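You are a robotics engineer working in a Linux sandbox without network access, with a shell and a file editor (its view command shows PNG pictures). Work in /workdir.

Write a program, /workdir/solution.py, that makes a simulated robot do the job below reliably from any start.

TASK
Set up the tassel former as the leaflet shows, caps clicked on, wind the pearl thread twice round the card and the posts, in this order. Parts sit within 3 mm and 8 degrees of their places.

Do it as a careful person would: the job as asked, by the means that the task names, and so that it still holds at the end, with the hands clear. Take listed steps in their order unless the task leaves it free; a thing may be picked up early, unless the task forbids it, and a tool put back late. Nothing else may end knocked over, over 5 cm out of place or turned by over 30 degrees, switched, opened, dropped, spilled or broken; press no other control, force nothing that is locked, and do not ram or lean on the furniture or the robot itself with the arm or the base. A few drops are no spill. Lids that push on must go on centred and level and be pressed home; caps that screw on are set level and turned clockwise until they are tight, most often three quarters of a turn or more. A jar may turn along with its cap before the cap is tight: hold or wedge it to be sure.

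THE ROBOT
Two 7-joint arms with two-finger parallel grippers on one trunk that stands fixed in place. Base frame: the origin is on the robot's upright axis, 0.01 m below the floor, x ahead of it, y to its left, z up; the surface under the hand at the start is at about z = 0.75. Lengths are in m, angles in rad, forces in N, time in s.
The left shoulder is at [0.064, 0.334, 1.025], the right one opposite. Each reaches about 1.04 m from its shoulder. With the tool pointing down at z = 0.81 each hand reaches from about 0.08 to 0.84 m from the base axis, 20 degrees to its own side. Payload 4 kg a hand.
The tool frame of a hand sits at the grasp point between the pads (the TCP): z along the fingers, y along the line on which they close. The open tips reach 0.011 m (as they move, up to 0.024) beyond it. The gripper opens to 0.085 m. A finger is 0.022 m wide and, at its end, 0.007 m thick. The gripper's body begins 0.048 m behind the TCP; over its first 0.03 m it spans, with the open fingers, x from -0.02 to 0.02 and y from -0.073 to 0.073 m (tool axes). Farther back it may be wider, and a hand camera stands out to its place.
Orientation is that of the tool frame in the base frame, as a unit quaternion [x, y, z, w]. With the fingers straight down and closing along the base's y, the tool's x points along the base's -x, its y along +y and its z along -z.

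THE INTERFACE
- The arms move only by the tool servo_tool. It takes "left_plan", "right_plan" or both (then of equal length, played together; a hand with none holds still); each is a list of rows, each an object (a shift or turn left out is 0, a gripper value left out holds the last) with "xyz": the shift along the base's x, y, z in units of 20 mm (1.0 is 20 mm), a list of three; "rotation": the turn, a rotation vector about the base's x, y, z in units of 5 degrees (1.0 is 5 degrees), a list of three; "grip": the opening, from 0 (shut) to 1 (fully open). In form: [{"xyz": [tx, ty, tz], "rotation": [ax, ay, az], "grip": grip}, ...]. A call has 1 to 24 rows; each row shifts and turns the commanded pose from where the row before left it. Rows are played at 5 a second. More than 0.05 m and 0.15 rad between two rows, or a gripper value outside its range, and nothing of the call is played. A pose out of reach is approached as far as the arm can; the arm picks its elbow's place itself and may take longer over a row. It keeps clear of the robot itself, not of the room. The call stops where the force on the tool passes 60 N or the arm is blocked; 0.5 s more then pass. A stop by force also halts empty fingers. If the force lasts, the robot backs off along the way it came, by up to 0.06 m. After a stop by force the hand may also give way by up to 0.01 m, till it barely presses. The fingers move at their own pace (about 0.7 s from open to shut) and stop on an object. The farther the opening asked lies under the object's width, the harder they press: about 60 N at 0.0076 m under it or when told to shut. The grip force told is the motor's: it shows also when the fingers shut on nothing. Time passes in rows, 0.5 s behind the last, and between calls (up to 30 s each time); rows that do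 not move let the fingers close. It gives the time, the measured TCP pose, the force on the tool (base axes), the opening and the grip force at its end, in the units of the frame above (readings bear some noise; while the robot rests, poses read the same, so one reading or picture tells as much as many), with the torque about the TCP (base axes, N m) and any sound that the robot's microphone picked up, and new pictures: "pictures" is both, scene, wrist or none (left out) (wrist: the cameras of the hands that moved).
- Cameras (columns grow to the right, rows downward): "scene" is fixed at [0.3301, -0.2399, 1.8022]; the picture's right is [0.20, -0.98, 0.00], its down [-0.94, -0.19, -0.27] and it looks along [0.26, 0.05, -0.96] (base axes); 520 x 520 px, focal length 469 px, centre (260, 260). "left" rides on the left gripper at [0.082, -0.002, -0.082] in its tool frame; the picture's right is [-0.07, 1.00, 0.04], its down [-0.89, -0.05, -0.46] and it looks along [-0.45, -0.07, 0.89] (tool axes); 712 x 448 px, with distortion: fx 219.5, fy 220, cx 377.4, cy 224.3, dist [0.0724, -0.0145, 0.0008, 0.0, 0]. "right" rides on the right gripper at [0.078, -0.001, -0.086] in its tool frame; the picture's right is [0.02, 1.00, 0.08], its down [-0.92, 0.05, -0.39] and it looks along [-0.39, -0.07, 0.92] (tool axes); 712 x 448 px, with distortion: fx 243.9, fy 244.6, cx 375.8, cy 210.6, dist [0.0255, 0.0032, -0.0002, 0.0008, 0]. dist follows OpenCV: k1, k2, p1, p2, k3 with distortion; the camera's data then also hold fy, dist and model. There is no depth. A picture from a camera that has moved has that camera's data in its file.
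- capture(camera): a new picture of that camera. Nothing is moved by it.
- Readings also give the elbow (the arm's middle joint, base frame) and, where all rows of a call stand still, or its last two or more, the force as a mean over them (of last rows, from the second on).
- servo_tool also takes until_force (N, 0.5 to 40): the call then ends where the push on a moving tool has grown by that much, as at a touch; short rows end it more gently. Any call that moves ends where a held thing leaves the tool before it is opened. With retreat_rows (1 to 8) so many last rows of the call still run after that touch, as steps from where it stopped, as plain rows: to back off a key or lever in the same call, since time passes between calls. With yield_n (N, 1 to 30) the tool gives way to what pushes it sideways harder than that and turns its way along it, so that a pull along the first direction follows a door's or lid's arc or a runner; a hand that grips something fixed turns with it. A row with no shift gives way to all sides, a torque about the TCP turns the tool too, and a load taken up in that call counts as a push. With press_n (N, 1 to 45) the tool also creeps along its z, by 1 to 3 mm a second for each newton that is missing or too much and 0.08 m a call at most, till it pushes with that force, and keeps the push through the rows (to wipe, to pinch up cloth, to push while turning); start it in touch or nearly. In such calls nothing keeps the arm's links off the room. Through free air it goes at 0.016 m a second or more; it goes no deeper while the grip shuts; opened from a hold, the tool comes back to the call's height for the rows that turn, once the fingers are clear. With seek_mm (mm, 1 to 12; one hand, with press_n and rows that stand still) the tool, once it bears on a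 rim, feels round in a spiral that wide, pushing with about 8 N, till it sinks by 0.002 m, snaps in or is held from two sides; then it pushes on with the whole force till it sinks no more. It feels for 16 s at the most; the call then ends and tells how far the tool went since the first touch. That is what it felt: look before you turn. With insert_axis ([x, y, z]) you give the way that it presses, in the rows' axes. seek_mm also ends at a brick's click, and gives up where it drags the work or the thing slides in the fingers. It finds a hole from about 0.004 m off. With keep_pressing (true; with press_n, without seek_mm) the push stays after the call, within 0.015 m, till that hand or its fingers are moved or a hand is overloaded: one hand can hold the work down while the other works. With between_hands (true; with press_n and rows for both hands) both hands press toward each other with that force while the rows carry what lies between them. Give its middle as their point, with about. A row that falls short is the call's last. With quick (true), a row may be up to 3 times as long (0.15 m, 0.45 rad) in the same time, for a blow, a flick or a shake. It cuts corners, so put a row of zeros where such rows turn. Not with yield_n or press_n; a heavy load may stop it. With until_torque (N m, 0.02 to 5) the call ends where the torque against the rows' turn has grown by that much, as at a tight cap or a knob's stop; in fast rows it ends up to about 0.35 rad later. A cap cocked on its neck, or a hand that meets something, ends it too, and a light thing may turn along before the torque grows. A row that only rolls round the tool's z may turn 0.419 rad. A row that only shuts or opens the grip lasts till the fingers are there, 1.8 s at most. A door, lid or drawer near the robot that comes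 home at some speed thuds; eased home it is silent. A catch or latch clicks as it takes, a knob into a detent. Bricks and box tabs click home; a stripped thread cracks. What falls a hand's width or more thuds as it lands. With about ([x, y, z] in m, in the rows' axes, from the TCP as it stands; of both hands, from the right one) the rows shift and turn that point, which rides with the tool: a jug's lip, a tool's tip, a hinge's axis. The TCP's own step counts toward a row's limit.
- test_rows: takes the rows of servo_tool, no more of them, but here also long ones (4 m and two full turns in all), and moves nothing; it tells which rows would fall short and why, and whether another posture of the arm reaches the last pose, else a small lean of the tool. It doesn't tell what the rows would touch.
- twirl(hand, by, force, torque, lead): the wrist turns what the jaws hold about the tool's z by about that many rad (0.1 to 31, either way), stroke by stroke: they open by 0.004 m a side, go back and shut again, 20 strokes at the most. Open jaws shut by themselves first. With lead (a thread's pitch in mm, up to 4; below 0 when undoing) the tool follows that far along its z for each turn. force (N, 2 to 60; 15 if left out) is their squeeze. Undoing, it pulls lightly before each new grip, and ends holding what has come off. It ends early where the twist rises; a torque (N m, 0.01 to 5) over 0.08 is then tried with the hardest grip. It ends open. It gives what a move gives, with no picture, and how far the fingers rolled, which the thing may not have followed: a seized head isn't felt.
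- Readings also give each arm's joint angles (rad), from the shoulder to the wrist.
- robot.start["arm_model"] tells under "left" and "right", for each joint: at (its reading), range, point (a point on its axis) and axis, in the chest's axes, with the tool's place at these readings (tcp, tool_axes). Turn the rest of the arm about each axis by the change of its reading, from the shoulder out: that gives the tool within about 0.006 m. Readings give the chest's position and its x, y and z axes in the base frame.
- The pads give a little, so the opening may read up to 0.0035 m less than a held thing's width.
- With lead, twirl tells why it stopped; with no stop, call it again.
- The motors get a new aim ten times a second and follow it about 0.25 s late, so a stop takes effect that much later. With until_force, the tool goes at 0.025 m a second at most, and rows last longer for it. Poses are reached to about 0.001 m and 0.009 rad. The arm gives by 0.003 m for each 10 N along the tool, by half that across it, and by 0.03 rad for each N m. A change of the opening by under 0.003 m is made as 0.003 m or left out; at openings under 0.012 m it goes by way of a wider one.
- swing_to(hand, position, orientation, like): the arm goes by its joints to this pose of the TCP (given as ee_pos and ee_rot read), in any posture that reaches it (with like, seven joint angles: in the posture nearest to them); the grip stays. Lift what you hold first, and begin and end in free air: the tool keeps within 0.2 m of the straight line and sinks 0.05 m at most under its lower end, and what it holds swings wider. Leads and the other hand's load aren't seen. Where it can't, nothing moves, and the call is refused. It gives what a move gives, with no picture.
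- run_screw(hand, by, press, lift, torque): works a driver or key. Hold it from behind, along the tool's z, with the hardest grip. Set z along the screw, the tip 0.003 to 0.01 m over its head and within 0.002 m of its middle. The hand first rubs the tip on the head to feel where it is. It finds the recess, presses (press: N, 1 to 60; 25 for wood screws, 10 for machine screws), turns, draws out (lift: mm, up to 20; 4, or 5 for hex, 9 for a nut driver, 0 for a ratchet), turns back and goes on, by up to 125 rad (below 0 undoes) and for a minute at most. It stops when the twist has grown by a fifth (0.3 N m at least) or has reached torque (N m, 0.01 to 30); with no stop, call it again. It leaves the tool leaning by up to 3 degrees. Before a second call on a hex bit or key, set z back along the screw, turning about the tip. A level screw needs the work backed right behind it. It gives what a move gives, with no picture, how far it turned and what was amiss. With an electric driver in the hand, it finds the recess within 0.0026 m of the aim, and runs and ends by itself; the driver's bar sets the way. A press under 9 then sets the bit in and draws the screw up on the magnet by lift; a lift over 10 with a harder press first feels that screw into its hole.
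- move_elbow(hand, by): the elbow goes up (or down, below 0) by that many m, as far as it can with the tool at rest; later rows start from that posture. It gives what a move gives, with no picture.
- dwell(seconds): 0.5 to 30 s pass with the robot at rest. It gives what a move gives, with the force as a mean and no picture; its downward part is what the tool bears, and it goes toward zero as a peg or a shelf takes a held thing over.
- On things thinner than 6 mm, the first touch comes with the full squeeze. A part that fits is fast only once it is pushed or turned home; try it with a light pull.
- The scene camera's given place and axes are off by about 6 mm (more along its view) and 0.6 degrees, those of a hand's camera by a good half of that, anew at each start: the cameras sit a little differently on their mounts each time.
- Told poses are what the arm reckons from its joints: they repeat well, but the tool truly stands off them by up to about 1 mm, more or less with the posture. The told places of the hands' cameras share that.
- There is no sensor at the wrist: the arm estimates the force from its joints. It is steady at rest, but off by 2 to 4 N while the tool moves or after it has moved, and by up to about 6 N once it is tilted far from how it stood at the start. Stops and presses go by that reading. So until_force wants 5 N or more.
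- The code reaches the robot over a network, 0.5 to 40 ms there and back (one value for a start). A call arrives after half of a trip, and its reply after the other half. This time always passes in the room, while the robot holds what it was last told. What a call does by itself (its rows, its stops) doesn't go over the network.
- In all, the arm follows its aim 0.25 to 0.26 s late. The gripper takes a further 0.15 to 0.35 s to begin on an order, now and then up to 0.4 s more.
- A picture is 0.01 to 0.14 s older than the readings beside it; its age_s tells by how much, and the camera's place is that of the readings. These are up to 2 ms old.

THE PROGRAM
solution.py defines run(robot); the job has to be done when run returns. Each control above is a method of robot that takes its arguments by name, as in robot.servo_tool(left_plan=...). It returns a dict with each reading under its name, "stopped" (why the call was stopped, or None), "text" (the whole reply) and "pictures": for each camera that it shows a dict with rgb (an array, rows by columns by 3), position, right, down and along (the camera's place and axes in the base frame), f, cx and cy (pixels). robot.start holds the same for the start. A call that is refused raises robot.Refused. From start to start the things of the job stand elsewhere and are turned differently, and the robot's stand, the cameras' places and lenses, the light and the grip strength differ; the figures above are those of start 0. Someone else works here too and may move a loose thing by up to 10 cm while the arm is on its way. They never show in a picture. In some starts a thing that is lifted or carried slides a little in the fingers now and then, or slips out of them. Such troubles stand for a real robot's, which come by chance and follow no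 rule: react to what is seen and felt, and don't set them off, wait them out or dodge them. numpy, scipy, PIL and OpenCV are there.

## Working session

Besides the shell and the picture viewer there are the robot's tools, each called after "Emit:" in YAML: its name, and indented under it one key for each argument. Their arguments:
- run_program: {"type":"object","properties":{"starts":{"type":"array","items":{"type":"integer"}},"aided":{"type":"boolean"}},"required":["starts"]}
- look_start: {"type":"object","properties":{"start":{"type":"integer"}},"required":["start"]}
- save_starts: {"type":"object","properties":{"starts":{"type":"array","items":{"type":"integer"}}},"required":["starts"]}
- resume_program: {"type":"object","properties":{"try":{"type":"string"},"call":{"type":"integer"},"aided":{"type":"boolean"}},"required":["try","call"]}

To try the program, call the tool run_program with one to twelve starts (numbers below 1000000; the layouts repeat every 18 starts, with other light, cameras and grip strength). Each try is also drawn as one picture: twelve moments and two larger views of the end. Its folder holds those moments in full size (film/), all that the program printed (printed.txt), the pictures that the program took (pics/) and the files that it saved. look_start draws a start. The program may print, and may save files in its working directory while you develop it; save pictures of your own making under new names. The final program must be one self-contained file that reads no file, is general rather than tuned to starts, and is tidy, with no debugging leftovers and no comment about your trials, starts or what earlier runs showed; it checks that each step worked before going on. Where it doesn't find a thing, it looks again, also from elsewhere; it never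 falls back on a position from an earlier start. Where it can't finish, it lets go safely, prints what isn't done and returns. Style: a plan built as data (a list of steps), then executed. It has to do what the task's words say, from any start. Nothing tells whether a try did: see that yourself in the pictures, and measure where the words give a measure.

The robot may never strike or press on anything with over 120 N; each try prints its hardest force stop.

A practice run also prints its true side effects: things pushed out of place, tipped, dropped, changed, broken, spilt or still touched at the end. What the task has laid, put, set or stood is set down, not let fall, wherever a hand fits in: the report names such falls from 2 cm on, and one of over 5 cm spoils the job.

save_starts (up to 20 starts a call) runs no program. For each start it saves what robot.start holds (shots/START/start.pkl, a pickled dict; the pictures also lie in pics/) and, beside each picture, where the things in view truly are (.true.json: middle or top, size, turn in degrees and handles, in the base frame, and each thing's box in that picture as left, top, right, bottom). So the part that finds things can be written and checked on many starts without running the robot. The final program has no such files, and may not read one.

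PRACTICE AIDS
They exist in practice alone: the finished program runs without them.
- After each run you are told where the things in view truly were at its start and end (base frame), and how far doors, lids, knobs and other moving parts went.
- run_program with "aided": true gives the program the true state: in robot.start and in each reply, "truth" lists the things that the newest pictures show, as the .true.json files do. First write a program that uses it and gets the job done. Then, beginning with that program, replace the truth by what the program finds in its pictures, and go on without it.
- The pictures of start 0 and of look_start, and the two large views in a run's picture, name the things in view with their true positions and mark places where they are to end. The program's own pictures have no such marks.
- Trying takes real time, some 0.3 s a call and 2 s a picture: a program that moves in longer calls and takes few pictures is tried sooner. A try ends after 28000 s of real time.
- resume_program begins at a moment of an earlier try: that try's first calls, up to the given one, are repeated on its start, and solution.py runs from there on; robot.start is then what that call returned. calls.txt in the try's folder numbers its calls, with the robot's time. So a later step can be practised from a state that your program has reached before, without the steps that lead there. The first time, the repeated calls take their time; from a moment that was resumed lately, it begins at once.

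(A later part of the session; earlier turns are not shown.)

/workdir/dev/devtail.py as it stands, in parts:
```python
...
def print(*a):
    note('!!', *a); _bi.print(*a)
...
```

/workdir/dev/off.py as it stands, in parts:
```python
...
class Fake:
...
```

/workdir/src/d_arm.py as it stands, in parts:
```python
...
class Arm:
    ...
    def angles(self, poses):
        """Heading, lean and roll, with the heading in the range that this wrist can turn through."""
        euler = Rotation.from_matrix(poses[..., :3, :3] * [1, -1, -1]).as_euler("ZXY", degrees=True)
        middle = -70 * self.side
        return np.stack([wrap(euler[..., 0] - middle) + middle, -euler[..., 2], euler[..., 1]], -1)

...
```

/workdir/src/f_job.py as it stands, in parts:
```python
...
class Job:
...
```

```bash
cd /workdir/dev; python3 - <<'EOF'
from off import *
fk=Fake('015_103'); R=fk.R; job=Job(fk); a=job.right
for n in list(range(128,138))+list(range(384,393)):
    name,kw,r=R[n]
    if 'right_ee_pos' not in r: continue
    a.reading.update(r); print(n,name,len(kw.get('right_plan',[])),kw.get('by',''),r.get('right_ee_pos'),a.angles(a.pose).round(),r['right_joint angles'],a.swivel,r.get('right_ft_force'),str(r.get('stopped'))[:30],[(k,r[k]) for k in r if 'reach' in k])
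print(R[137][2]['text'][-400:]); print(R[137][1])
EOF
sed -n '/#137/,/#227/p' ../runs/015_start103/log.txt | grep -v "register\|watch" | cut -c1-130
```

```text
128 servo_tool 4  [0.6602, -0.1188, 0.9085] [ 9. 40. -0.] [-0.223, 0.878, -1.079, 1.799, 1.737, 0.85, -1.553] 45.0 [0.5, 0.1, -2.1] None []
129 servo_tool 24  [0.6605, -0.1191, 0.9007] [ 9. 41.  0.] [-0.22, 0.887, -1.063, 1.819, 1.787, 0.841, -1.604] 45.0 [0.5, -0.2, -1.3] stopped in row 9 (right hand): []
130 servo_tool 23  [0.6614, -0.1194, 0.9005] [ 9. 41. -0.] [-0.204, 0.885, -1.051, 1.815, 1.787, 0.85, -1.614] 44.5 [0.9, -0.2, -2.2] stopped in row 6 (right hand): []
131 servo_tool 23  [0.6607, -0.1184, 0.8995] [ 9. 41.  0.] [-0.209, 0.883, -1.049, 1.815, 1.78, 0.834, -1.607] 44.0 [-0.3, 0.7, -1.9] stopped in row 6 (right hand): []
132 servo_tool 3  [0.6594, -0.1193, 0.9132] [10. 40.  0.] [-0.229, 0.857, -1.068, 1.803, 1.719, 0.824, -1.546] 44.0 [1.1, 0.6, -2.2] None []
133 servo_tool 2  [0.6609, -0.1183, 0.9201] [ 9. 41.  0.] [-0.222, 0.846, -1.07, 1.794, 1.707, 0.833, -1.543] 43.5 [1.5, -0.1, -2.4] None []
136 servo_tool 5  [0.6601, -0.1185, 0.9067] [ 9. 41. -0.] [-0.202, 0.864, -1.045, 1.813, 1.765, 0.84, -1.609] 43.5 [1.1, -0.2, -1.7] None []
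137 servo_tool 24  [0.6611, -0.1189, 0.8262] [ 9. 41.  0.] [-0.173, 1.028, -0.976, 1.866, 2.046, 0.864, -1.819] 46.0 [1.8, 0.8, -2.0] None [('right hand out of reach, approached as far as the arm can', 'row 22 (row 22: the arm would meet the other arm; short by 0.003 m and 0.0 rad)')]
384 servo_tool 12  [0.7218, -0.2444, 0.8866] [ 9. 25. -0.] [0.712, 0.986, 1.19, 1.477, 1.878, -0.997, -2.283] 10.0 [0.0, 0.1, -1.4] None []
385 servo_tool 5  [0.6734, -0.2517, 0.8862] [ 9. 25.  0.] [0.777, 0.909, 1.201, 1.656, 1.873, -0.948, -2.178] 10.0 [1.1, 0.3, -2.0] None []
386 move_elbow 0 -0.0959481135425706 [0.6735, -0.2514, 0.8862] [ 9. 25.  0.] [0.845, 1.173, 1.58, 1.656, 1.606, -1.307, -2.122] 10.0 [0.6, 0.7, -0.8] None []
387 servo_tool 22  [0.6323, -0.245, 0.8157] [49. 35.  0.] [0.614, 1.204, 1.339, 1.843, 1.323, -1.55, -1.056] 10.0 [1.3, 1.1, -1.9] None []
388 servo_tool 12  [0.6322, -0.2453, 0.7858] [49. 35. -0.] [0.606, 1.253, 1.299, 1.847, 1.274, -1.527, -1.025] 10.0 [-0.8, -1.1, -1.4] stopped in row 12 (right hand) []
389 servo_tool 1  [0.6322, -0.2452, 0.7858] [49. 35. -0.] [0.606, 1.253, 1.299, 1.847, 1.274, -1.527, -1.025] 10.0 [-0.5, -0.7, -1.1] None []
390 move_elbow 0 -0.07821258681506804 [0.6321, -0.2451, 0.7855] [49. 35. -0.] [0.642, 1.412, 1.487, 1.847, 1.162, -1.728, -1.105] 10.0 [-0.5, -0.4, -1.9] None []
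391 servo_tool 6  [0.6322, -0.2453, 0.8462] [49. 35. -0.] [0.651, 1.262, 1.517, 1.826, 1.309, -1.703, -1.14] 10.0 [-0.8, 1.0, -3.1] None []
392 servo_tool 4  [0.6317, -0.2456, 0.8962] [49. 35. -0.] [0.663, 1.176, 1.578, 1.787, 1.398, -1.728, -1.197] 10.0 [-0.4, 0.6, -3.8] None []
les: [-0.173, 1.028, -0.976, 1.866, 2.046, 0.864, -1.819]
right_elbow: [0.4109, -0.4, 1.2471]
right hand out of reach, approached as far as the arm can: row 22 (row 22: the arm would meet the other arm; short by 0.003 m and 0.0 rad)
right joints allow a turn about the tool's z of: [2.269, -1.571]
chest position: [-0.0, 0.0002, 1.0249]
chest axes: [[1.0, 0.0, 0.0], [0.0, 1.0, 0.0], [0.0, 0.0, 1.0]]
{'right_plan': [{'xyz': [0.040013925198084666, -0.018810649563145987, 0.0], 'rotation': [0.07906869298964166, -0.02263596605699403, 0.08038788872958832]}, {'xyz': [0.0, 0.0, -0.08452213210550785], 'rotation': [2.5736986398409413e-16, -2.106676499342327e-15, -3.074915257080303e-16]}, {'xyz': [0.0, 0.0, -0.0845221321055023], 'rotation': [-6.068560416225751e-17, -3.5530153145932345e-16, -1.6127978930109403e-16]}, {'xyz': [0.0, 0.0, -0.0845221321055023], 'rotation': [-2.0689734056919382e-16, 8.549455637941496e-16, 6.444581414243014e-17]}, {'xyz': [0.0, 0.0, -0.08452213210550785], 'rotation': [1.111581275771579e-16, -5.783739359425027e-16, -8.176592226450615e-17]}, {'xyz': [0.0, 0.0, -0.08452213210550785], 'rotation': [1.111581275771579e-16, -5.783739359425027e-16, -8.176592226450615e-17]}, {'xyz': [0.0, 0.0, -0.0845221321055023], 'rotation': [1.111581275771579e-16, -5.783739359425027e-16, -8.176592226450615e-17]}, {'xyz': [0.0, 0.0, -0.24351959171964865], 'rotation': [2.5736986398409413e-16, -2.106676499342327e-15, -3.074915257080303e-16]}, {'xyz': [0.0, 0.0, -0.24351959171964865], 'rotation': [-6.068560416225751e-17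, -3.5530153145932345e-16, -1.6127978930109403e-16]}, {'xyz': [0.0, 0.0, -0.2435195917196542], 'rotation': [-6.068560416225751e-17, -3.5530153145932345e-16, -1.6127978930109403e-16]}, {'xyz': [0.0, 0.0, -0.24351959171964865], 'rotation': [-6.068560416225751e-17, -3.5530153145932345e-16, -1.6127978930109403e-16]}, {'xyz': [0.0, 0.0, -0.24351959171964865], 'rotation': [-6.068560416225751e-17, -3.5530153145932345e-16, -1.6127978930109403e-16]}, {'xyz': [0.0, 0.0, -0.24351959171964865], 'rotation': [-6.068560416225751e-17, -3.5530153145932345e-16, -1.6127978930109403e-16]}, {'xyz': [0.0, 0.0, -0.24351959171964865], 'rotation': [-6.068560416225751e-17, -3.5530153145932345e-16, -1.6127978930109403e-16]}, {'xyz': [0.0, 0.0, -0.2435195917196542], 'rotation': [-2.0689734056919382e-16, 8.549455637941496e-16, 6.444581414243014e-17]}, {'xyz': [0.0, 0.0, -0.24351959171964865], 'rotation': [1.111581275771579e-16, -5.783739359425027e-16, -8.176592226450615e-17]}, {'xyz': [0.0, 0.0, -0.24351959171964865], 'rotation': [1.111581275771579e-16, -5.783739359425027e-16, -8.176592226450615e-17]}, {'xyz': [0.0, 0.0, -0.24351959171964865], 'rotation': [1.111581275771579e-16, -5.783739359425027e-16, -8.176592226450615e-17]}, {'xyz': [0.0, 0.0, -0.24351959171964865], 'rotation': [1.111581275771579e-16, -5.783739359425027e-16, -8.176592226450615e-17]}, {'xyz': [0.0, 0.0, -0.2435195917196542], 'rotation': [1.111581275771579e-16, -5.783739359425027e-16, -8.176592226450615e-17]}, {'xyz': [0.0, 0.0, -0.24351959171964865], 'rotation': [1.111581275771579e-16, -5.783739359425027e-16, -8.176592226450615e-17]}, {'xyz': [0.0, 0.0, -0.24351959171964865], 'rotation': [1.111581275771579e-16, -5.783739359425027e-16, -8.176592226450615e-17]}, {'xyz': [0.0, 0.0, -0.24351959171964865], 'rotation': [1.111581275771579e-16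, -5.783739359425027e-16, -8.176592226450615e-17]}, {'xyz': [0.0, 0.0, -0.08750000000000147], 'rotation': [2.5736986398409413e-16, -2.106676499342327e-15, -3.074915257080303e-16]}], 'until_force': 6}
#137 !! collar on the left post: the right arm did not get where it should
#143  lower [0 0] 6 left 23.7 entry 18.0 [0.94 2.7] [0.40 0.90 4.0]
#146  lower [0 1.10] 6 left 23.0 entry 18.0 [-0.09 0.51] [-0.20 2.0 0.80]
#149  lower [0 -1.10] 6 left 22.9 entry 18.0 [-0.64 1.28] [0.20 2.7 0.90]
#152  lower [1.30 0] 6 left 22.1 entry 18.0 [0.36 -0.01] [0.20 1.50 1.50]
#155  lower [-1.30 0] 6 left 22.5 entry 18.0 [0.22 0.20] [1.30 2.2 0.20]
#158  lower [1.10 1.30] 6 left 21.5 entry 18.0 [0.76 0.04] [-0.90 0.30 1.70]
#161  lower [-1.10 -1.30] 6 left 22.5 entry 18.0 [-0.48 0.55] [0.00 4.1 0.70]
#164  lower [1.10 -1.30] 6 left 20.7 entry 18.0 [1.55 -0.50] [-0.90 1.40 0.80]
#167  lower [-1.10 1.30] 6 left 22.1 entry 18.0 [-0.47 -0.01] [3.0 -0.30 1.90]
#170  lower [0 2.3] 6 left 20.9 entry 18.0 [1.10 0.32] [0.40 1.10 1.90]
#173  lower [0 -2.3] 6 left 21.1 entry 18.0 [0.67 -0.03] [0.10 4.5 1.60]
#176  lower [0 3.5] 6 left 17.7 entry 18.0 [0.39 0.94] [0.70 1.80 -0.40]
#179  lower [0 -3.5] 6 left 21.2 entry 18.0 [-0.62 -0.35] [1.10 2.0 0.90]
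#182  lower [2.5 0] 6 left 19.1 entry 18.0 [1.27 -0.20] [-1.20 0.10 1.00]
#185  lower [-2.5 0] 6 left 21.6 entry 18.0 [0.61 0.19] [0.80 0.40 0.50]
#199  SEATED collar <-9.5 56.4 91.8 y-0 t0/0> [0.00 0.00 92.4] [0.00]
#203 inspect collar [0.76] <0.5 -0.6 -0.5 y0 t19/19>
#203  plan True right 3.5 [-42.8 70.0 0.76] 50.9 43.4 0
#208  over <0.6 -0.3 -0.5 y0 t19/19> [0.67]
#210  gap 36.5 36.4 [-0.21 -0.80 -0.02]
#216  held [0.81 -0.04 0.42] [0.28 -0.28 0.42] <0.5 -0.5 0.3 y0 t1/1> [0.76 0.23]
#219  lower [0 0] 6 left -0.02 entry 89.9 [0.39 -0.13] [-1.30 -1.70 2.8]
```

```bash
cd /workdir && wc -l src/*.py && cat src/f_job.py
```

```text
  273 src/a_geo.py
  297 src/b_view.py
  272 src/c_bench.py
  208 src/d_arm.py
  172 src/e_plan.py
  562 src/f_job.py
 1784 total


# ---------------------------------------------------------------- the job

# Where the board may be looked for from: the camera's place, heading and lean.
OUTLOOKS = [((0.55, -0.17, 1.15), 0, 26), ((0.5, -0.42, 1.15), 0, 30), ((0.55, 0.08, 1.13), 25, 32)]
# Views of the board, with the camera's place in the board's frame. The first has bare table behind the fingers.
TOUR = {
    "right": [((-0.15, -0.1, 0.29), 0, 38), ((-0.08, 0.14, 0.29), -15, 30), ((-0.03, 0.02, 0.29), 80, 25),
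              ((-0.03, -0.28, 0.3), 65, 32), ((-0.06, -0.17, 0.3), 0, 34), ((0, -0.04, 0.28), 0, 28)],
    "left": [((-0.15, 0.17, 0.29), 0, 38), ((-0.03, 0.17, 0.29), -75, 42), ((-0.02, 0.3, 0.3), -10, 36),
             ((-0.02, 0.48, 0.33), 0, 36)],
}
FRONT_VIEWS = [(-0.9, 0.45), (-0.9, -0.45)]
# Sideways tries, in mm, when a part meets the rim of its guide.
FEELERS = [(0, 0), (0, 1.1), (0, -1.1), (1.3, 0), (-1.3, 0), (1.1, 1.3), (-1.1, -1.3), (1.1, -1.3), (-1.1, 1.3),
           (0, 2.3), (0, -2.3), (0, 3.5), (0, -3.5), (2.5, 0), (-2.5, 0)]
# Bearings of the bead from the stand, counted on through the turns. The thread comes from the left and
# behind, and first lies against the former at the right post, so the two turns are counted from there.
WINDING_START, WINDING_END = 90, -100 - 2 * 360


class Job:
    def __init__(self, robot):
        reading = dict(robot.start)
        self.arms = self.right, self.left = Arm(robot, reading, "right"), Arm(robot, reading, "left")
        self.right.other, self.left.other = self.left, self.right
        self.bench = self.lost_at = self.stuck = None
        self.clicked, self.wound = set(), WINDING_START

    # ------------------------------------------------------------ moving

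    @staticmethod
    def rest_pose(arm):
        return frame([0.47, arm.side * 0.4 - 0.06, 0.99], attitude(0, 22))

    def is_parked(self, *arms):
        return all(norm(arm.pose - self.rest_pose(arm)) < 0.05 for arm in arms or self.arms)

    def park(self, *arms):
        for arm in arms or self.arms:
            if not self.is_parked(arm):
                self.travel(arm, self.rest_pose(arm), FULLY_OPEN)

    def travel(self, arm, goal, gap=None, step=0.035):
        """Go up, across and down to the goal, as low and as straight as the things in the way allow."""
        start, carried = arm.pose, arm.boxes() + arm.boxes(gap)
        if arm.part:
            carried = arm.boxes() + arm.part.shape.placed(arm.hold)
        obstacles = self.bench.obstacles(arm.part) + arm.other.placed()
        aside = np.cross(Z, (goal - start)[:3, 3])
        levels = self.bench.table + np.arange(0.05, 0.33, 0.015)
        drawbacks = levels + (norm(aside) > 0.15 and not arm.part) * (levels < self.bench.table + 0.15)
        ends = []
        for pose in (start, goal):
            above = np.array([pose] + [raised(pose, max(level - pose[2, 3], 0)) for level in levels])
            ends.append(above[np.isfinite(arm.strain(arm.eased(above[1:]), 0.04)).cumprod().cumsum()])
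        routes = []
        for i, detour in sorted(itertools.product(range(len(levels)), span(0.12, 0.04)),
                                key=lambda choice: drawbacks[choice[0]] + 0.8 * abs(choice[1])):
            up, over = ends[0][i], ends[1][i]
            middle = (up + over)[:3, 3] / 2 + detour * unit(aside)
            middle[2] = max(middle[2], levels[i])
            via = frame(middle, attitude(*(arm.angles(up) + arm.angles(over)) / 2))
            way = arm.eased(np.array([up] + arm.between(up, via, 0.012) + arm.between(via, over, 0.012)))
            if np.isfinite(arm.strain(way, 0.06)).all():
                routes.append((min(clearance(way, carried, obstacles).min(),
                                   clearance(way, carried, self.bench.ground()).min() - 0.012), up, via, over))
                if routes[-1][0] > 0.013:
                    break
        room, up, via, over = max(routes, key=lambda route: round(route[0], 3), default=(0, None, None, None))
        if room < 0.002:
            stash("noway", arm=arm.name, goal=goal, gap=gap)  #DEV
            raise Trouble(f"there is no free way for the {arm.name} hand")
        slow = min(step, 0.02)
        arm.move([(up, slow), (up, 1), (via, step), (over, step), (over, 1), (goal, slow)], gap)

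    def look_from(self, arm, choices):
        """A picture from the best of the choices (drawback, camera's place, heading, lean), or None."""
        poses = np.array([arm.aimed(*choice[1:]) for choice in choices])
        room = clearance(poses, arm.boxes(FULLY_OPEN),
                         self.bench.obstacles() + self.bench.ground() + arm.other.placed())
        costs = np.where(room > 0.025, [choice[0] for choice in choices] + arm.strain(poses, -0.05), np.inf)
        if not np.isfinite(costs.min()):
            return None
        self.travel(arm, poses[costs.argmin()], FULLY_OPEN)
        return arm.look()

    def look_round(self, place, height, directions):
        """Pictures of a place from above it, each from a slope (ahead, left) as the nearer arm sees it."""
        arm = self.left if place[1] > 0.1 else self.right
        self.park(arm.other)
        straight, views = bearing(place - arm.shoulder), []
        for ahead, left in directions:
            choices = [(3 * abs(back) + 10 * more + abs(swerve) / 60,
                        place + (height + more) * carry(turn(Z, straight + swerve), [ahead - back, left, 1]),
                        straight + swerve, 15 - 0.7 * np.arctan(ahead - back) / DEG)
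                       for back in (-0.4, -0.2, 0, 0.2, 0.4, 0.7) for more in (0, 0.03, 0.06, 0.1, 0.14)
                       for swerve in span(45, 15)]
            views.append(self.look_from(arm, choices))
        if not any(views):
            raise Trouble("the hand cannot get its camera there")
        return [view for view in views if view]

    def watch(self, arm):
        """Bring the hand's camera to where it sees the stand and the other hand's part from the side."""
        stand, holder, choices = self.bench.stand, arm.other, []
        skin, gripper = carry(holder.pose @ holder.hold, holder.part.shape.skin), holder.placed()
        top = max(skin[:, 2].mean() - stand[2, 3] + 0.025, 0.165)
        for distance, height, lean, turned in lattice(np.arange(0.18, 0.4, 0.03), np.arange(0.17, 0.35, 0.02),
                                                      (50, 56, 62, 68, 74), range(10, 101, 10)):
            direction = bearing(stand[:3, 0]) - arm.side * turned
            heading, eye = np.clip(direction, -50, 50), stand[:3, 3] + carry(turn(Z, direction), [-distance, 0, height])
            top_in_sight = height - distance * np.cos((direction - heading) * DEG) * np.tan((76 - lean) * DEG)
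            if top < top_in_sight < top + 0.045 and abs(direction - heading) < 36:
                aslant = abs(wrap(direction - bearing(holder.pose[:3, 1]), 180))
                drawback = aslant / 15 if holder.part.kind == "card" else abs(aslant - 28) / 35
                drawback += 8 * (distance + height) + (lean - 50) / 60 + 0.3 / (0.05 + in_sight(eye, skin, gripper))
                choices.append((drawback, eye, heading, lean))
        view = self.look_from(arm, choices)
        if view is None:
            raise Trouble("there is no place to watch the stand from")
        note("watch", carry(inv(stand) @ arm.pose, arm.eye), arm.angles(arm.pose), in_sight(carry(arm.pose, arm.eye), skin, gripper))  #DEV
        return view

    # ------------------------------------------------------------ looking

    def tour(self, arm, finger_views=None):
        views = []
        for eye, heading, lean in TOUR[arm.name]:
            view = self.look_from(arm, [(30 * abs(back), carry(self.bench.board, eye) - back * X, heading,
                                         lean + 150 * back) for back in span(0.12, 0.03)])
            if view and finger_views == []:
                arm.grip(0.02)
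                finger_views += [copy.copy(view), arm.look()]
            views += [view] if view else []
        return views

    def survey(self):
        """Find the board, the stand, the leaflet and the parts, and learn the cameras' errors."""
        for arm in (self.left, self.right):
            arm.swing(self.rest_pose(arm))
        for eye, heading, lean in OUTLOOKS:
            self.right.go(self.right.aimed(eye, heading, lean), 0.04)
            outlook = self.right.look()
            bench = self.bench = Bench.discover(outlook)
            if bench:
                break
        else:
            raise Trouble("the board with the stand is not to be seen")
        fingers = []
        views = [outlook] + self.tour(self.right, fingers)
        bench.calibrate(views, fingers, known=False)
        bench.find_leaflet(views)
        stash("survey", views)  #DEV
        note("stand", versus("stand", bench.stand), "scale", bench.scale, self.right.camera.mount[:3, 3] / MM)  #DEV
        # The card shows only its edge from up here: its holder counts as filled until it is looked at closely.
        bench.parts.append(Part("card", bench.shapes["card"], raised(bench.holders()[2][0], 32 * bench.k)))
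        for kind in ("post", "post", "cap", "cap", "collar", "collar"):
            part = bench.search(views, kind, bench.board[:3, 3], 0.42, POSTURES[kind][:1])
            note("survey", kind, bench.last[:5], part and versus(kind, part.pose))  #DEV
            bench.parts += [part] if part else []
        self.park(self.right)
        fingers = []
        views = self.tour(self.left, fingers)
        bench.calibrate(views, fingers, known=True)
        bead = bench.search(views, "bead", carry(bench.board, [0.1, 0.42, 0]), 0.4, POSTURES["bead"])
        note("survey bead", bench.last[:5], bead and versus("bead", bead.pose))  #DEV
        bench.parts += [bead] if bead else []
        self.park(self.left)

    def hunt(self, kind):
        """Look for a part that is not where it was: near where it went missing, then everywhere."""
        bench = self.bench

        def looks():
            if self.lost_at is not None:
                place, self.lost_at = np.r_[self.lost_at[:2], bench.table], None
                yield self.look_round(place, 0.31, [(-0.35, 0.35), (-0.35, -0.35), (0.05, 0)]), place, 0.25
            for arm in self.arms:
                self.park(arm.other)
                yield self.tour(arm), carry(bench.board, [0, 0.2 * arm.side + 0.1, 0]), 0.5

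        for views, middle, reach in looks():
            stash("hunt " + kind, views, middle=middle, reach=reach)  #DEV
            part = bench.search(views, kind, middle, reach, POSTURES[kind])
            note("hunt", kind, bench.last[:6], part and versus(kind, part.pose))  #DEV
            if part:
                bench.parts.append(part)
                return

    def inspect(self, part):
        """Look closely at how a part lies now."""
        bench = self.bench
        directions = [(-0.4, 0.55), (-0.4, -0.55)] + [(0.5, 0)] * (part.kind in ("cap", "card"))
        for _ in range(3):
            views = self.look_round(part.place, 0.17, directions)
            stash("inspect " + part.kind, views, part)  #DEV
            bench.parts.remove(part)
            bench.prepare(views, part.kind)
            postures = [posture for posture in POSTURES[part.kind]
                        if part.kind == "cap" or abs(abs(posture[0][2, 2]) - abs(part.pose[2, 2])) < 0.75]
            merit, pose = bench.fit(views, part.shape, part.place, postures or POSTURES[part.kind])
            note("inspect", part.kind, bench.last, versus(part.kind, pose))  #DEV
            if merit < SURE:
                other = bench.search(views, part.kind, part.place, 0.14, POSTURES[part.kind])
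                note(" search", bench.last[:5], other and versus(part.kind, other.pose))  #DEV
                if other and (other.merit > merit + 0.1 or merit < FOUND):
                    merit, pose = other.merit, other.pose
            show("inspect", views[:2], part.shape, pose)  #DEV
            if merit < FOUND:
                self.lost_at = part.place
                raise Trouble(f"the {part.kind} is not where it was")
            skin, moved = carry(pose, part.shape.skin), norm(pose[:3, 3] - part.place)
            part.merit, part.pose = merit, raised(pose, max(bench.floor(skin).min() - skin[:, 2].min(), 0))
            bench.parts.append(part)
            if moved < 0.025:
                break
        return views

    def register(self, views):
        """Find the stand anew in the first picture, and bring the other pictures in line with it."""
        bench, main = self.bench, views[0]
        mounted = [(part.shape, inv(bench.stand) @ part.pose) for part in bench.parts
                   if part.seat is not None and part.kind == "post"]
        others = [box for part in bench.parts if part.seat is None or part.kind != "post" for box in part.boxes]
        for view in views:
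            view.expect("green", others + bench.leaflet)

        def state(x):
            return nudged(bench.stand, [*x[:3], 0, 0, x[3]]), nudged(bench.board, [*x[4:6], x[2], 0, 0, x[6]])

        def sightings(view, pose, stand, board):
            things = [(bench.shapes["stand"], stand), (bench.shapes["board"], board)]
            things += [(shape, stand @ local) for shape, local in mounted]
            return [(view, shape, inv(pose) @ where) for shape, where in things]

        stand, board = state(settle(lambda x: sightings(main, main.pose, *state(x)),
                                    [0.003, 0.003, 0.0001, 0.02, 0.003, 0.003, 0.01], (6, 4, 2.5, 1.5)))
        note(" register", versus("stand", stand), [support([v], bench.shapes["stand"], stand[None])[0] for v in views])  #DEV
        if support(views, bench.shapes["stand"], stand[None])[0] < FOUND:
            merit, top, _ = max((find_rectangle(view, stand[:3, 3] + 0.012 * Z, 0.12, (0.05, 0.07), span(60, 2),
                                                [bench.scale], 0.002) for view in views), key=first)
            if merit > FOUND:
                bench.put_stand(raised(top, -0.012))
            raise Trouble("the stand is not where it was")
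        bench.board = board
        bench.put_stand(stand)
        for view in views[1:]:
            shift = settle(lambda x: sightings(view, nudged(view.pose, x), stand, board),
                           spread(1, 1, 1, 0.15, 0.15, 0.15))
            view.told = nudged(view.pose, shift) @ inv(view.camera.mount)

    def measure_hold(self, arm, views):
        """See how the held part sits in the fingers."""
        part = arm.part
        part.pose = arm.pose @ arm.hold
        stash("held " + part.kind, views, part)  #DEV
        self.register(views)
        self.bench.prepare(views, part.kind, part)
        axes = arm.pose[:3, :3]
        grip = arm.pose @ frame((tip_reach(arm.gap) - 0.008) * Z)
< truncated lines 271-279 >
....shape, part.pose)  #DEV
        arm.hold = inv(arm.pose) @ part.pose

    # ------------------------------------------------------------ taking and setting down

    def pick(self, part, grasp, views):
        arm = grasp.arm
        part.misses += 1
        self.park(arm.other)
        self.travel(arm, raised(grasp.pick, 0.04), grasp.opening)
        close = arm.look()
        self.bench.prepare([close], part.kind, part)
        hold = inv(grasp.pick) @ part.pose
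        level = spread(0.7, 0.7, 0.01, 0.01, 0.01, 0.01 if part.kind in ROUND else 1)
        part.pose = refine([close] + views[-1:], part.shape, part.pose, level)
        note(" over", versus(part.kind, part.pose), support([close], part.shape, part.pose[None]))  #DEV
        show("over", [close], part.shape, part.pose)  #DEV
        if support([close], part.shape, part.pose[None])[0] < -0.15:
            raise Trouble(f"the {part.kind} is no longer under the hand")
        goal = part.pose @ inv(hold)
        if arm.go(goal, 0.005, until_force=7):
            if arm.pose[2, 3] - goal[2, 3] > 0.002:
                raise Trouble(f"the fingers met something on their way to the {part.kind}")
            arm.go(raised(arm.pose, 0.0007))
        arm.grip(grasp.width - 0.004)
        note(" gap", arm.gap / MM, grasp.width / MM, (arm.pose - goal)[:3, 3] / MM)  #DEV
        if not max(0.4 * grasp.width, grasp.width - 0.003) < arm.gap < grasp.width + 0.0022:
            arm.grip(grasp.opening)
            raise Trouble(f"the fingers did not get the {part.kind} properly")
        arm.part, arm.width, arm.origin, arm.hold = part, grasp.width, part.pose, inv(arm.pose) @ part.pose
        arm.hold[1, 3] = 0
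        arm.go(raised(arm.pose, 0.03), 0.01)

    def release(self, arm, rise):
        part, arm.part = arm.part, None
        part.pose = arm.pose @ arm.hold
        arm.grip(max(arm.gap + 0.007, 0.012))
        arm.move([(raised(arm.pose, 0.02), 0.008), (raised(arm.pose, rise), 0.02)])

    def set_down(self, arm, put):
        self.travel(arm, raised(put, 0.03), step=0.012 if arm.part.kind == "bead" else 0.03)
        arm.move([(raised(put, 0.006), 0.005), (raised(put, -0.003), 0.0015)], until_force=5)
        self.release(arm, 0.06)

    def fetch(self, kind, plan):
        """Take a part by the grasp that plan(part) gives; where that is awkward, first lay the part anew."""
        bench = self.bench
        for laid in range(6):
            if self.stuck:
                (part, views), self.stuck = self.stuck, None
            else:
                if all(part.misses > 1 and part.merit < SURE for part in bench.loose(kind)):
                    self.hunt(kind)
                if not bench.loose(kind):
                    raise Trouble(f"no loose {kind} is to be seen")
                part = min(bench.loose(kind), key=lambda part: part.misses + getattr(plan(part), "cost", 9))
                views = self.inspect(part)
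            stash("plan " + kind, views, part)  #DEV
            grasp = direct = plan(part)
            if not direct or not (laid or part.upright):
                grasp = cheapest(filter(None, [direct, plan_to_spot(bench, self.arms, part)]))
            if grasp is None:
                part.misses += 1
                raise Trouble(f"the fingers cannot get at the {kind}")
            note(" plan", grasp is direct, grasp.arm.name, grasp.cost, grasp.arm.angles(grasp.pick), grasp.end_lean, grasp.opening / MM, grasp.short)  #DEV
            self.pick(part, grasp, views)
            if grasp is direct:
                return grasp
            self.set_down(grasp.arm, grasp.put)
            part.misses = 0
        raise Trouble(f"the {kind} does not come to lie as needed")

    def recover(self):
        """After a trouble: put back what is still held, and get both hands up."""
        for arm in self.arms:
            with contextlib.suppress(Trouble):
                if arm.holding and arm.part.kind != "bead":
                    back = arm.origin @ inv(arm.hold)
                    self.travel(arm, raised(back, 0.03))
                    self.lower(arm, back, FEELERS, 0.018)
            with contextlib.suppress(Trouble):
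                if arm.holding:
                    arm.go(raised(arm.pose, self.bench.table - arm.pose[2, 3]), 0.002, until_force=5)
                    self.release(arm, 0.06)
            with contextlib.suppress(Trouble):
                if arm.part:
                    self.bench.parts.remove(arm.part)
                    self.lost_at, arm.part = arm.pose[:3, 3], None
                if arm.pose[2, 3] < WORK_HEIGHT + 0.12:
                    arm.go(raised(arm.pose, 0.05), 0.015)
                if arm.twisted:
                    arm.go(raised(arm.pose, WORK_HEIGHT + 0.23 - arm.pose[2, 3]), 0.04)
                    arm.swing(self.rest_pose(arm))

    # ------------------------------------------------------------ building

    def seat_goal(self, arm, side):
        """The tool pose at which the held part is in its seat."""
        part = arm.part
        seat, now = seat_pose(self.bench, part.kind, side), arm.pose @ arm.hold
        if part.kind in ROUND:
            level = Rotation.align_vectors(Z, now[:3, 2])[0].as_matrix()
            return frame(seat[:3, 3], level @ now[:3, :3]) @ inv(arm.hold)
        alike = [seat @ turn(axis, 180) for axis in (0 * Z, X, Y, Z)]
        return min(alike, key=lambda pose: norm(pose[:3, :3] - now[:3, :3])) @ inv(arm.hold)

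    def line_up(self, arm, side, side_view=None):
        """Hold the part over its seat, by what both cameras see; gives the tool pose at the seat."""
        hover = HANDLING[arm.part.kind].hover * self.bench.k
        for _ in range(4):
            self.measure_hold(arm, [arm.look(), side_view or arm.other.look()])
            goal, side_view = self.seat_goal(arm, side), None
            over, skin = arm.eased(raised(goal, hover)[None])[0], carry(arm.hold, arm.part.shape.skin)
            if norm(carry(over, skin) - carry(arm.pose, skin), axis=1).max() < 0.003:
                break
            arm.go(over, 0.005)
        return goal

    def lower(self, arm, goal, feelers, entry, short=0):
        """Lower the held part along its guide, feeling for the way in. Tells whether it got there."""
        legs = [(entry - 0.008, 0.002), (short + 0.004, 0.005), (short or -0.003, 0.002)]
        for shift in feelers:
            aim = frame(self.bench.stand[:3, :2] @ shift * MM) @ goal
            arm.go(raised(aim, entry + 0.003), 0.003)
            for force in (6, 10, 15):
                left = arm.pose[2, 3] - goal[2, 3]
                arm.move([(raised(aim, left), 1)] + [(raised(aim, height), step) for height, step in legs
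                                                     if height < left], until_force=force)
                left = arm.pose[2, 3] - goal[2, 3]
                note(" lower", shift, force, "left", left / MM, "entry", entry / MM, (arm.pose - aim)[:2, 3] / MM, arm.read("ft_force"))  #DEV
                if left < short + 0.0045:
                    return True
                if left > entry - 0.005:
                    break
            arm.go(raised(arm.pose, max(entry + 0.007 - left, 0.003)), 0.005)
        return False

    def press(self, arm, top):
        """Press on a cap from above with the shut fingertips, till it is heard to click."""
        axes, lean = arm.pose[:3, :3], arm.angles(arm.pose)[1]
        touch = frame(top - axes @ [-min(0.6 * lean, 7.5) * MM, 0, tip_reach(0)], axes)
        arm.grip(0)
        for step in (0.003, 0.004):
            arm.go(raised(touch, 0.008), 0.008)
            arm.go(raised(touch, -0.02), step, until_force=40)
            note(" press", arm.clicked, (arm.pose - touch)[:3, 3] / MM, arm.read("ft_force"), str(arm.reading["stopped"])[:20])  #DEV
            arm.go(raised(arm.pose, 0.025), 0.008)
            if arm.clicked:
                break

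    def mount(self, kind, side):
        """Bring a part of this kind to its seat."""
        bench = self.bench
        grasp = self.fetch(kind, lambda part: plan_to_seat(bench, self.arms, part, side))
        arm, hover, entry = grasp.arm, HANDLING[kind].hover * bench.k, HANDLING[kind].entry * bench.k
        self.travel(arm, raised(grasp.put, hover - grasp.short), step=0.03)
        side_view, arm.clicked = self.watch(arm.other), False
        for feelers in (FEELERS[:1], FEELERS[:5], FEELERS):
            if self.lower(arm, self.line_up(arm, side, side_view), feelers, entry, grasp.short):
                break
            arm.go(raised(self.seat_goal(arm, side), hover), 0.005)
            side_view = None
        else:
            raise Trouble(f"the {kind} does not go into its place")
        arm.part.seat = side
        self.release(arm, max(bench.stand[2, 3] + 0.185 - arm.pose[2, 3], 0.03))
        if kind == "cap" and not arm.clicked:
            self.press(arm, carry(seat_pose(bench, kind, side), 10 * bench.k * Z))
        if kind == "cap" and arm.clicked:
            self.clicked.add(side)

    def is_seated(self, kind, side):
        """Look whether a part of this kind is in the seat; note one that is stuck on the way there."""
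        bench = self.bench
        put = [part for part in bench.parts if (part.kind, part.seat) == (kind, side)]
        part = Part(kind, bench.shapes[kind], seat_pose(bench, kind, side))
        bench.parts = [other for other in bench.parts if other not in put] + [part]
        try:
            views = self.look_round(part.place, 0.14, FRONT_VIEWS)
            stash("seated " + kind, views, part, side=side)  #DEV
            self.register(views)
        finally:
            bench.parts.remove(part)
        bench.prepare(views, kind)
        seat, doubt = seat_pose(bench, kind, side), spread(0.8, 0.8, 0.8, 1, 1, 1)
        heights = np.arange(0, HANDLING[kind].entry + 3, 1.5) * bench.k
        poses = np.array([raised(seat, height) for height in heights])
        part.pose = refine(views, part.shape, climb(views, part.shape, poses, doubt, unlikely=0.12 * (heights > 0)), doubt)
        note(" SEATED", kind, versus(kind, part.pose), (part.pose - seat)[:3, 3] / MM, support(views, part.shape, part.pose[None]))  #DEV
        show("seated", views, part.shape, part.pose)  #DEV
        merit, high = support(views, part.shape, part.pose[None])[0], part.pose[2, 3] - seat[2, 3] > 0.003
        there = merit > 0.25
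        if kind == "card":
            there, high = (high and merit > SURE, True) if bench.gap_is_open(views) else (True, False)
            note(" gap", bench.last)  #DEV
        if not there:
            self.lost_at = part.place if put else self.lost_at
            return False
        bench.parts.append(part)
        if high or kind == "cap" and side not in self.clicked:
            self.stuck = part, views
            return False
        part.pose, part.seat = seat, side
        return True

    # ------------------------------------------------------------ winding

    def bead_bearing(self, place):
        return self.wound + wrap(bearing(carry(inv(self.bench.stand), place)) - self.wound)

    def wind(self):
        """Lead the bead clockwise round the former at the card's height, and lay it down beside it."""
        bench, arm = self.bench, self.right
        grasp = self.fetch("bead", lambda bead: cheapest(grasps(bench, arm, bead, 0, 0)))
        bead, axes = arm.part, attitude(bearing(bench.stand[:3, 0]), 25)
        self.wound = self.bead_bearing(bead.place)
        bearings, places = winding_way(self.wound, min(self.wound - 1, WINDING_END))
        self.travel(arm, frame(carry(bench.stand, places[0]) - axes @ arm.hold[:3, 3], axes), step=0.012)
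        self.register([arm.look()])
        poses = [frame(place - axes @ arm.hold[:3, 3], axes) for place in carry(bench.stand, places)]
        for start in range(1, len(poses), 12):
            self.wound = bearings[start:start + 12].mean()
            arm.move([(pose, 0.02) for pose in poses[start:start + 12]])
            note(" wind", self.wound, arm.gap / MM, arm.read("ft_force"))  #DEV
        self.wound = bearings[-1]
        for spot in carry(bench.stand, lattice([-0.025, -0.04, -0.055, -0.07], [-0.088], [8.6 * bench.k])):
            laid = with_put(bench, bead, grasp._replace(cost=0), [spot], bearing(bench.stand[:3, 0]) + span(40, 20), 0.05)
            if laid.cost < 2:
                break
        note(" lay", laid.cost, carry(inv(bench.stand), spot), arm.angles(laid.put))  #DEV
        self.set_down(arm, laid.put)

    def is_wound(self):
        """Look whether the bead lies at the end of the second turn, and the thread crosses the card."""
        bench = self.bench
        beads = bench.loose("bead")
        if self.wound > WINDING_END + 30 or not beads:
            return False
        self.inspect(beads[0])
        views = self.look_round(carry(bench.stand, 0.065 * Z), 0.14, FRONT_VIEWS)
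        stash("wound", views)  #DEV
        show("wound", views + self.look_round(carry(bench.stand, 0.065 * Z), 0.14, [(0.3, -0.5)]), bench.shapes["stand"], bench.stand, lift=0.05)  #DEV
        note(" WOUND", self.bead_bearing(beads[0].place), bench.strands(views), bench.last)  #DEV
        return self.bead_bearing(beads[0].place) < WINDING_END + 30 and bench.strands(views) > 0


class Step(NamedTuple):
    aim: str
    do: Callable
    check: Callable
    arguments: tuple = ()


PLAN = [
    Step("find the things", Job.survey, Job.is_parked),
    Step("right post in its socket", Job.mount, Job.is_seated, ("post", -1)),
    Step("left post in its socket", Job.mount, Job.is_seated, ("post", 1)),
    Step("collar on the right post", Job.mount, Job.is_seated, ("collar", -1)),
    Step("collar on the left post", Job.mount, Job.is_seated, ("collar", 1)),
    Step("card in the grooves", Job.mount, Job.is_seated, ("card", 0)),
    Step("cap clicked on the right post", Job.mount, Job.is_seated, ("cap", -1)),
    Step("cap clicked on the left post", Job.mount, Job.is_seated, ("cap", 1)),
    Step("thread wound twice round", Job.wind, Job.is_wound),
    Step("hands clear", Job.park, Job.is_parked),
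]
TRIES = 6


def attempt(job, step, action):
    """Run one of a step's actions; after a trouble, make things safe and give None."""
    try:
        return action(job, *step.arguments)
    except Trouble as trouble:
        print(f"{step.aim}: {trouble}")
        job.recover()
        return None


def run(robot):
    job = Job(robot)
    for number, step in enumerate(PLAN):
        note("==", step.aim); stash("step %d" % number)  #DEV
        for _ in range(TRIES):
            attempt(job, step, step.do)
            if attempt(job, step, step.check):
                break
        else:
            if job.bench:
                attempt(job, PLAN[-1], Job.park)
            print("Not done:", "; ".join(step.aim for step in PLAN[number:-1]))
            return
    print("The former is set up and the thread is wound twice round it.")
```

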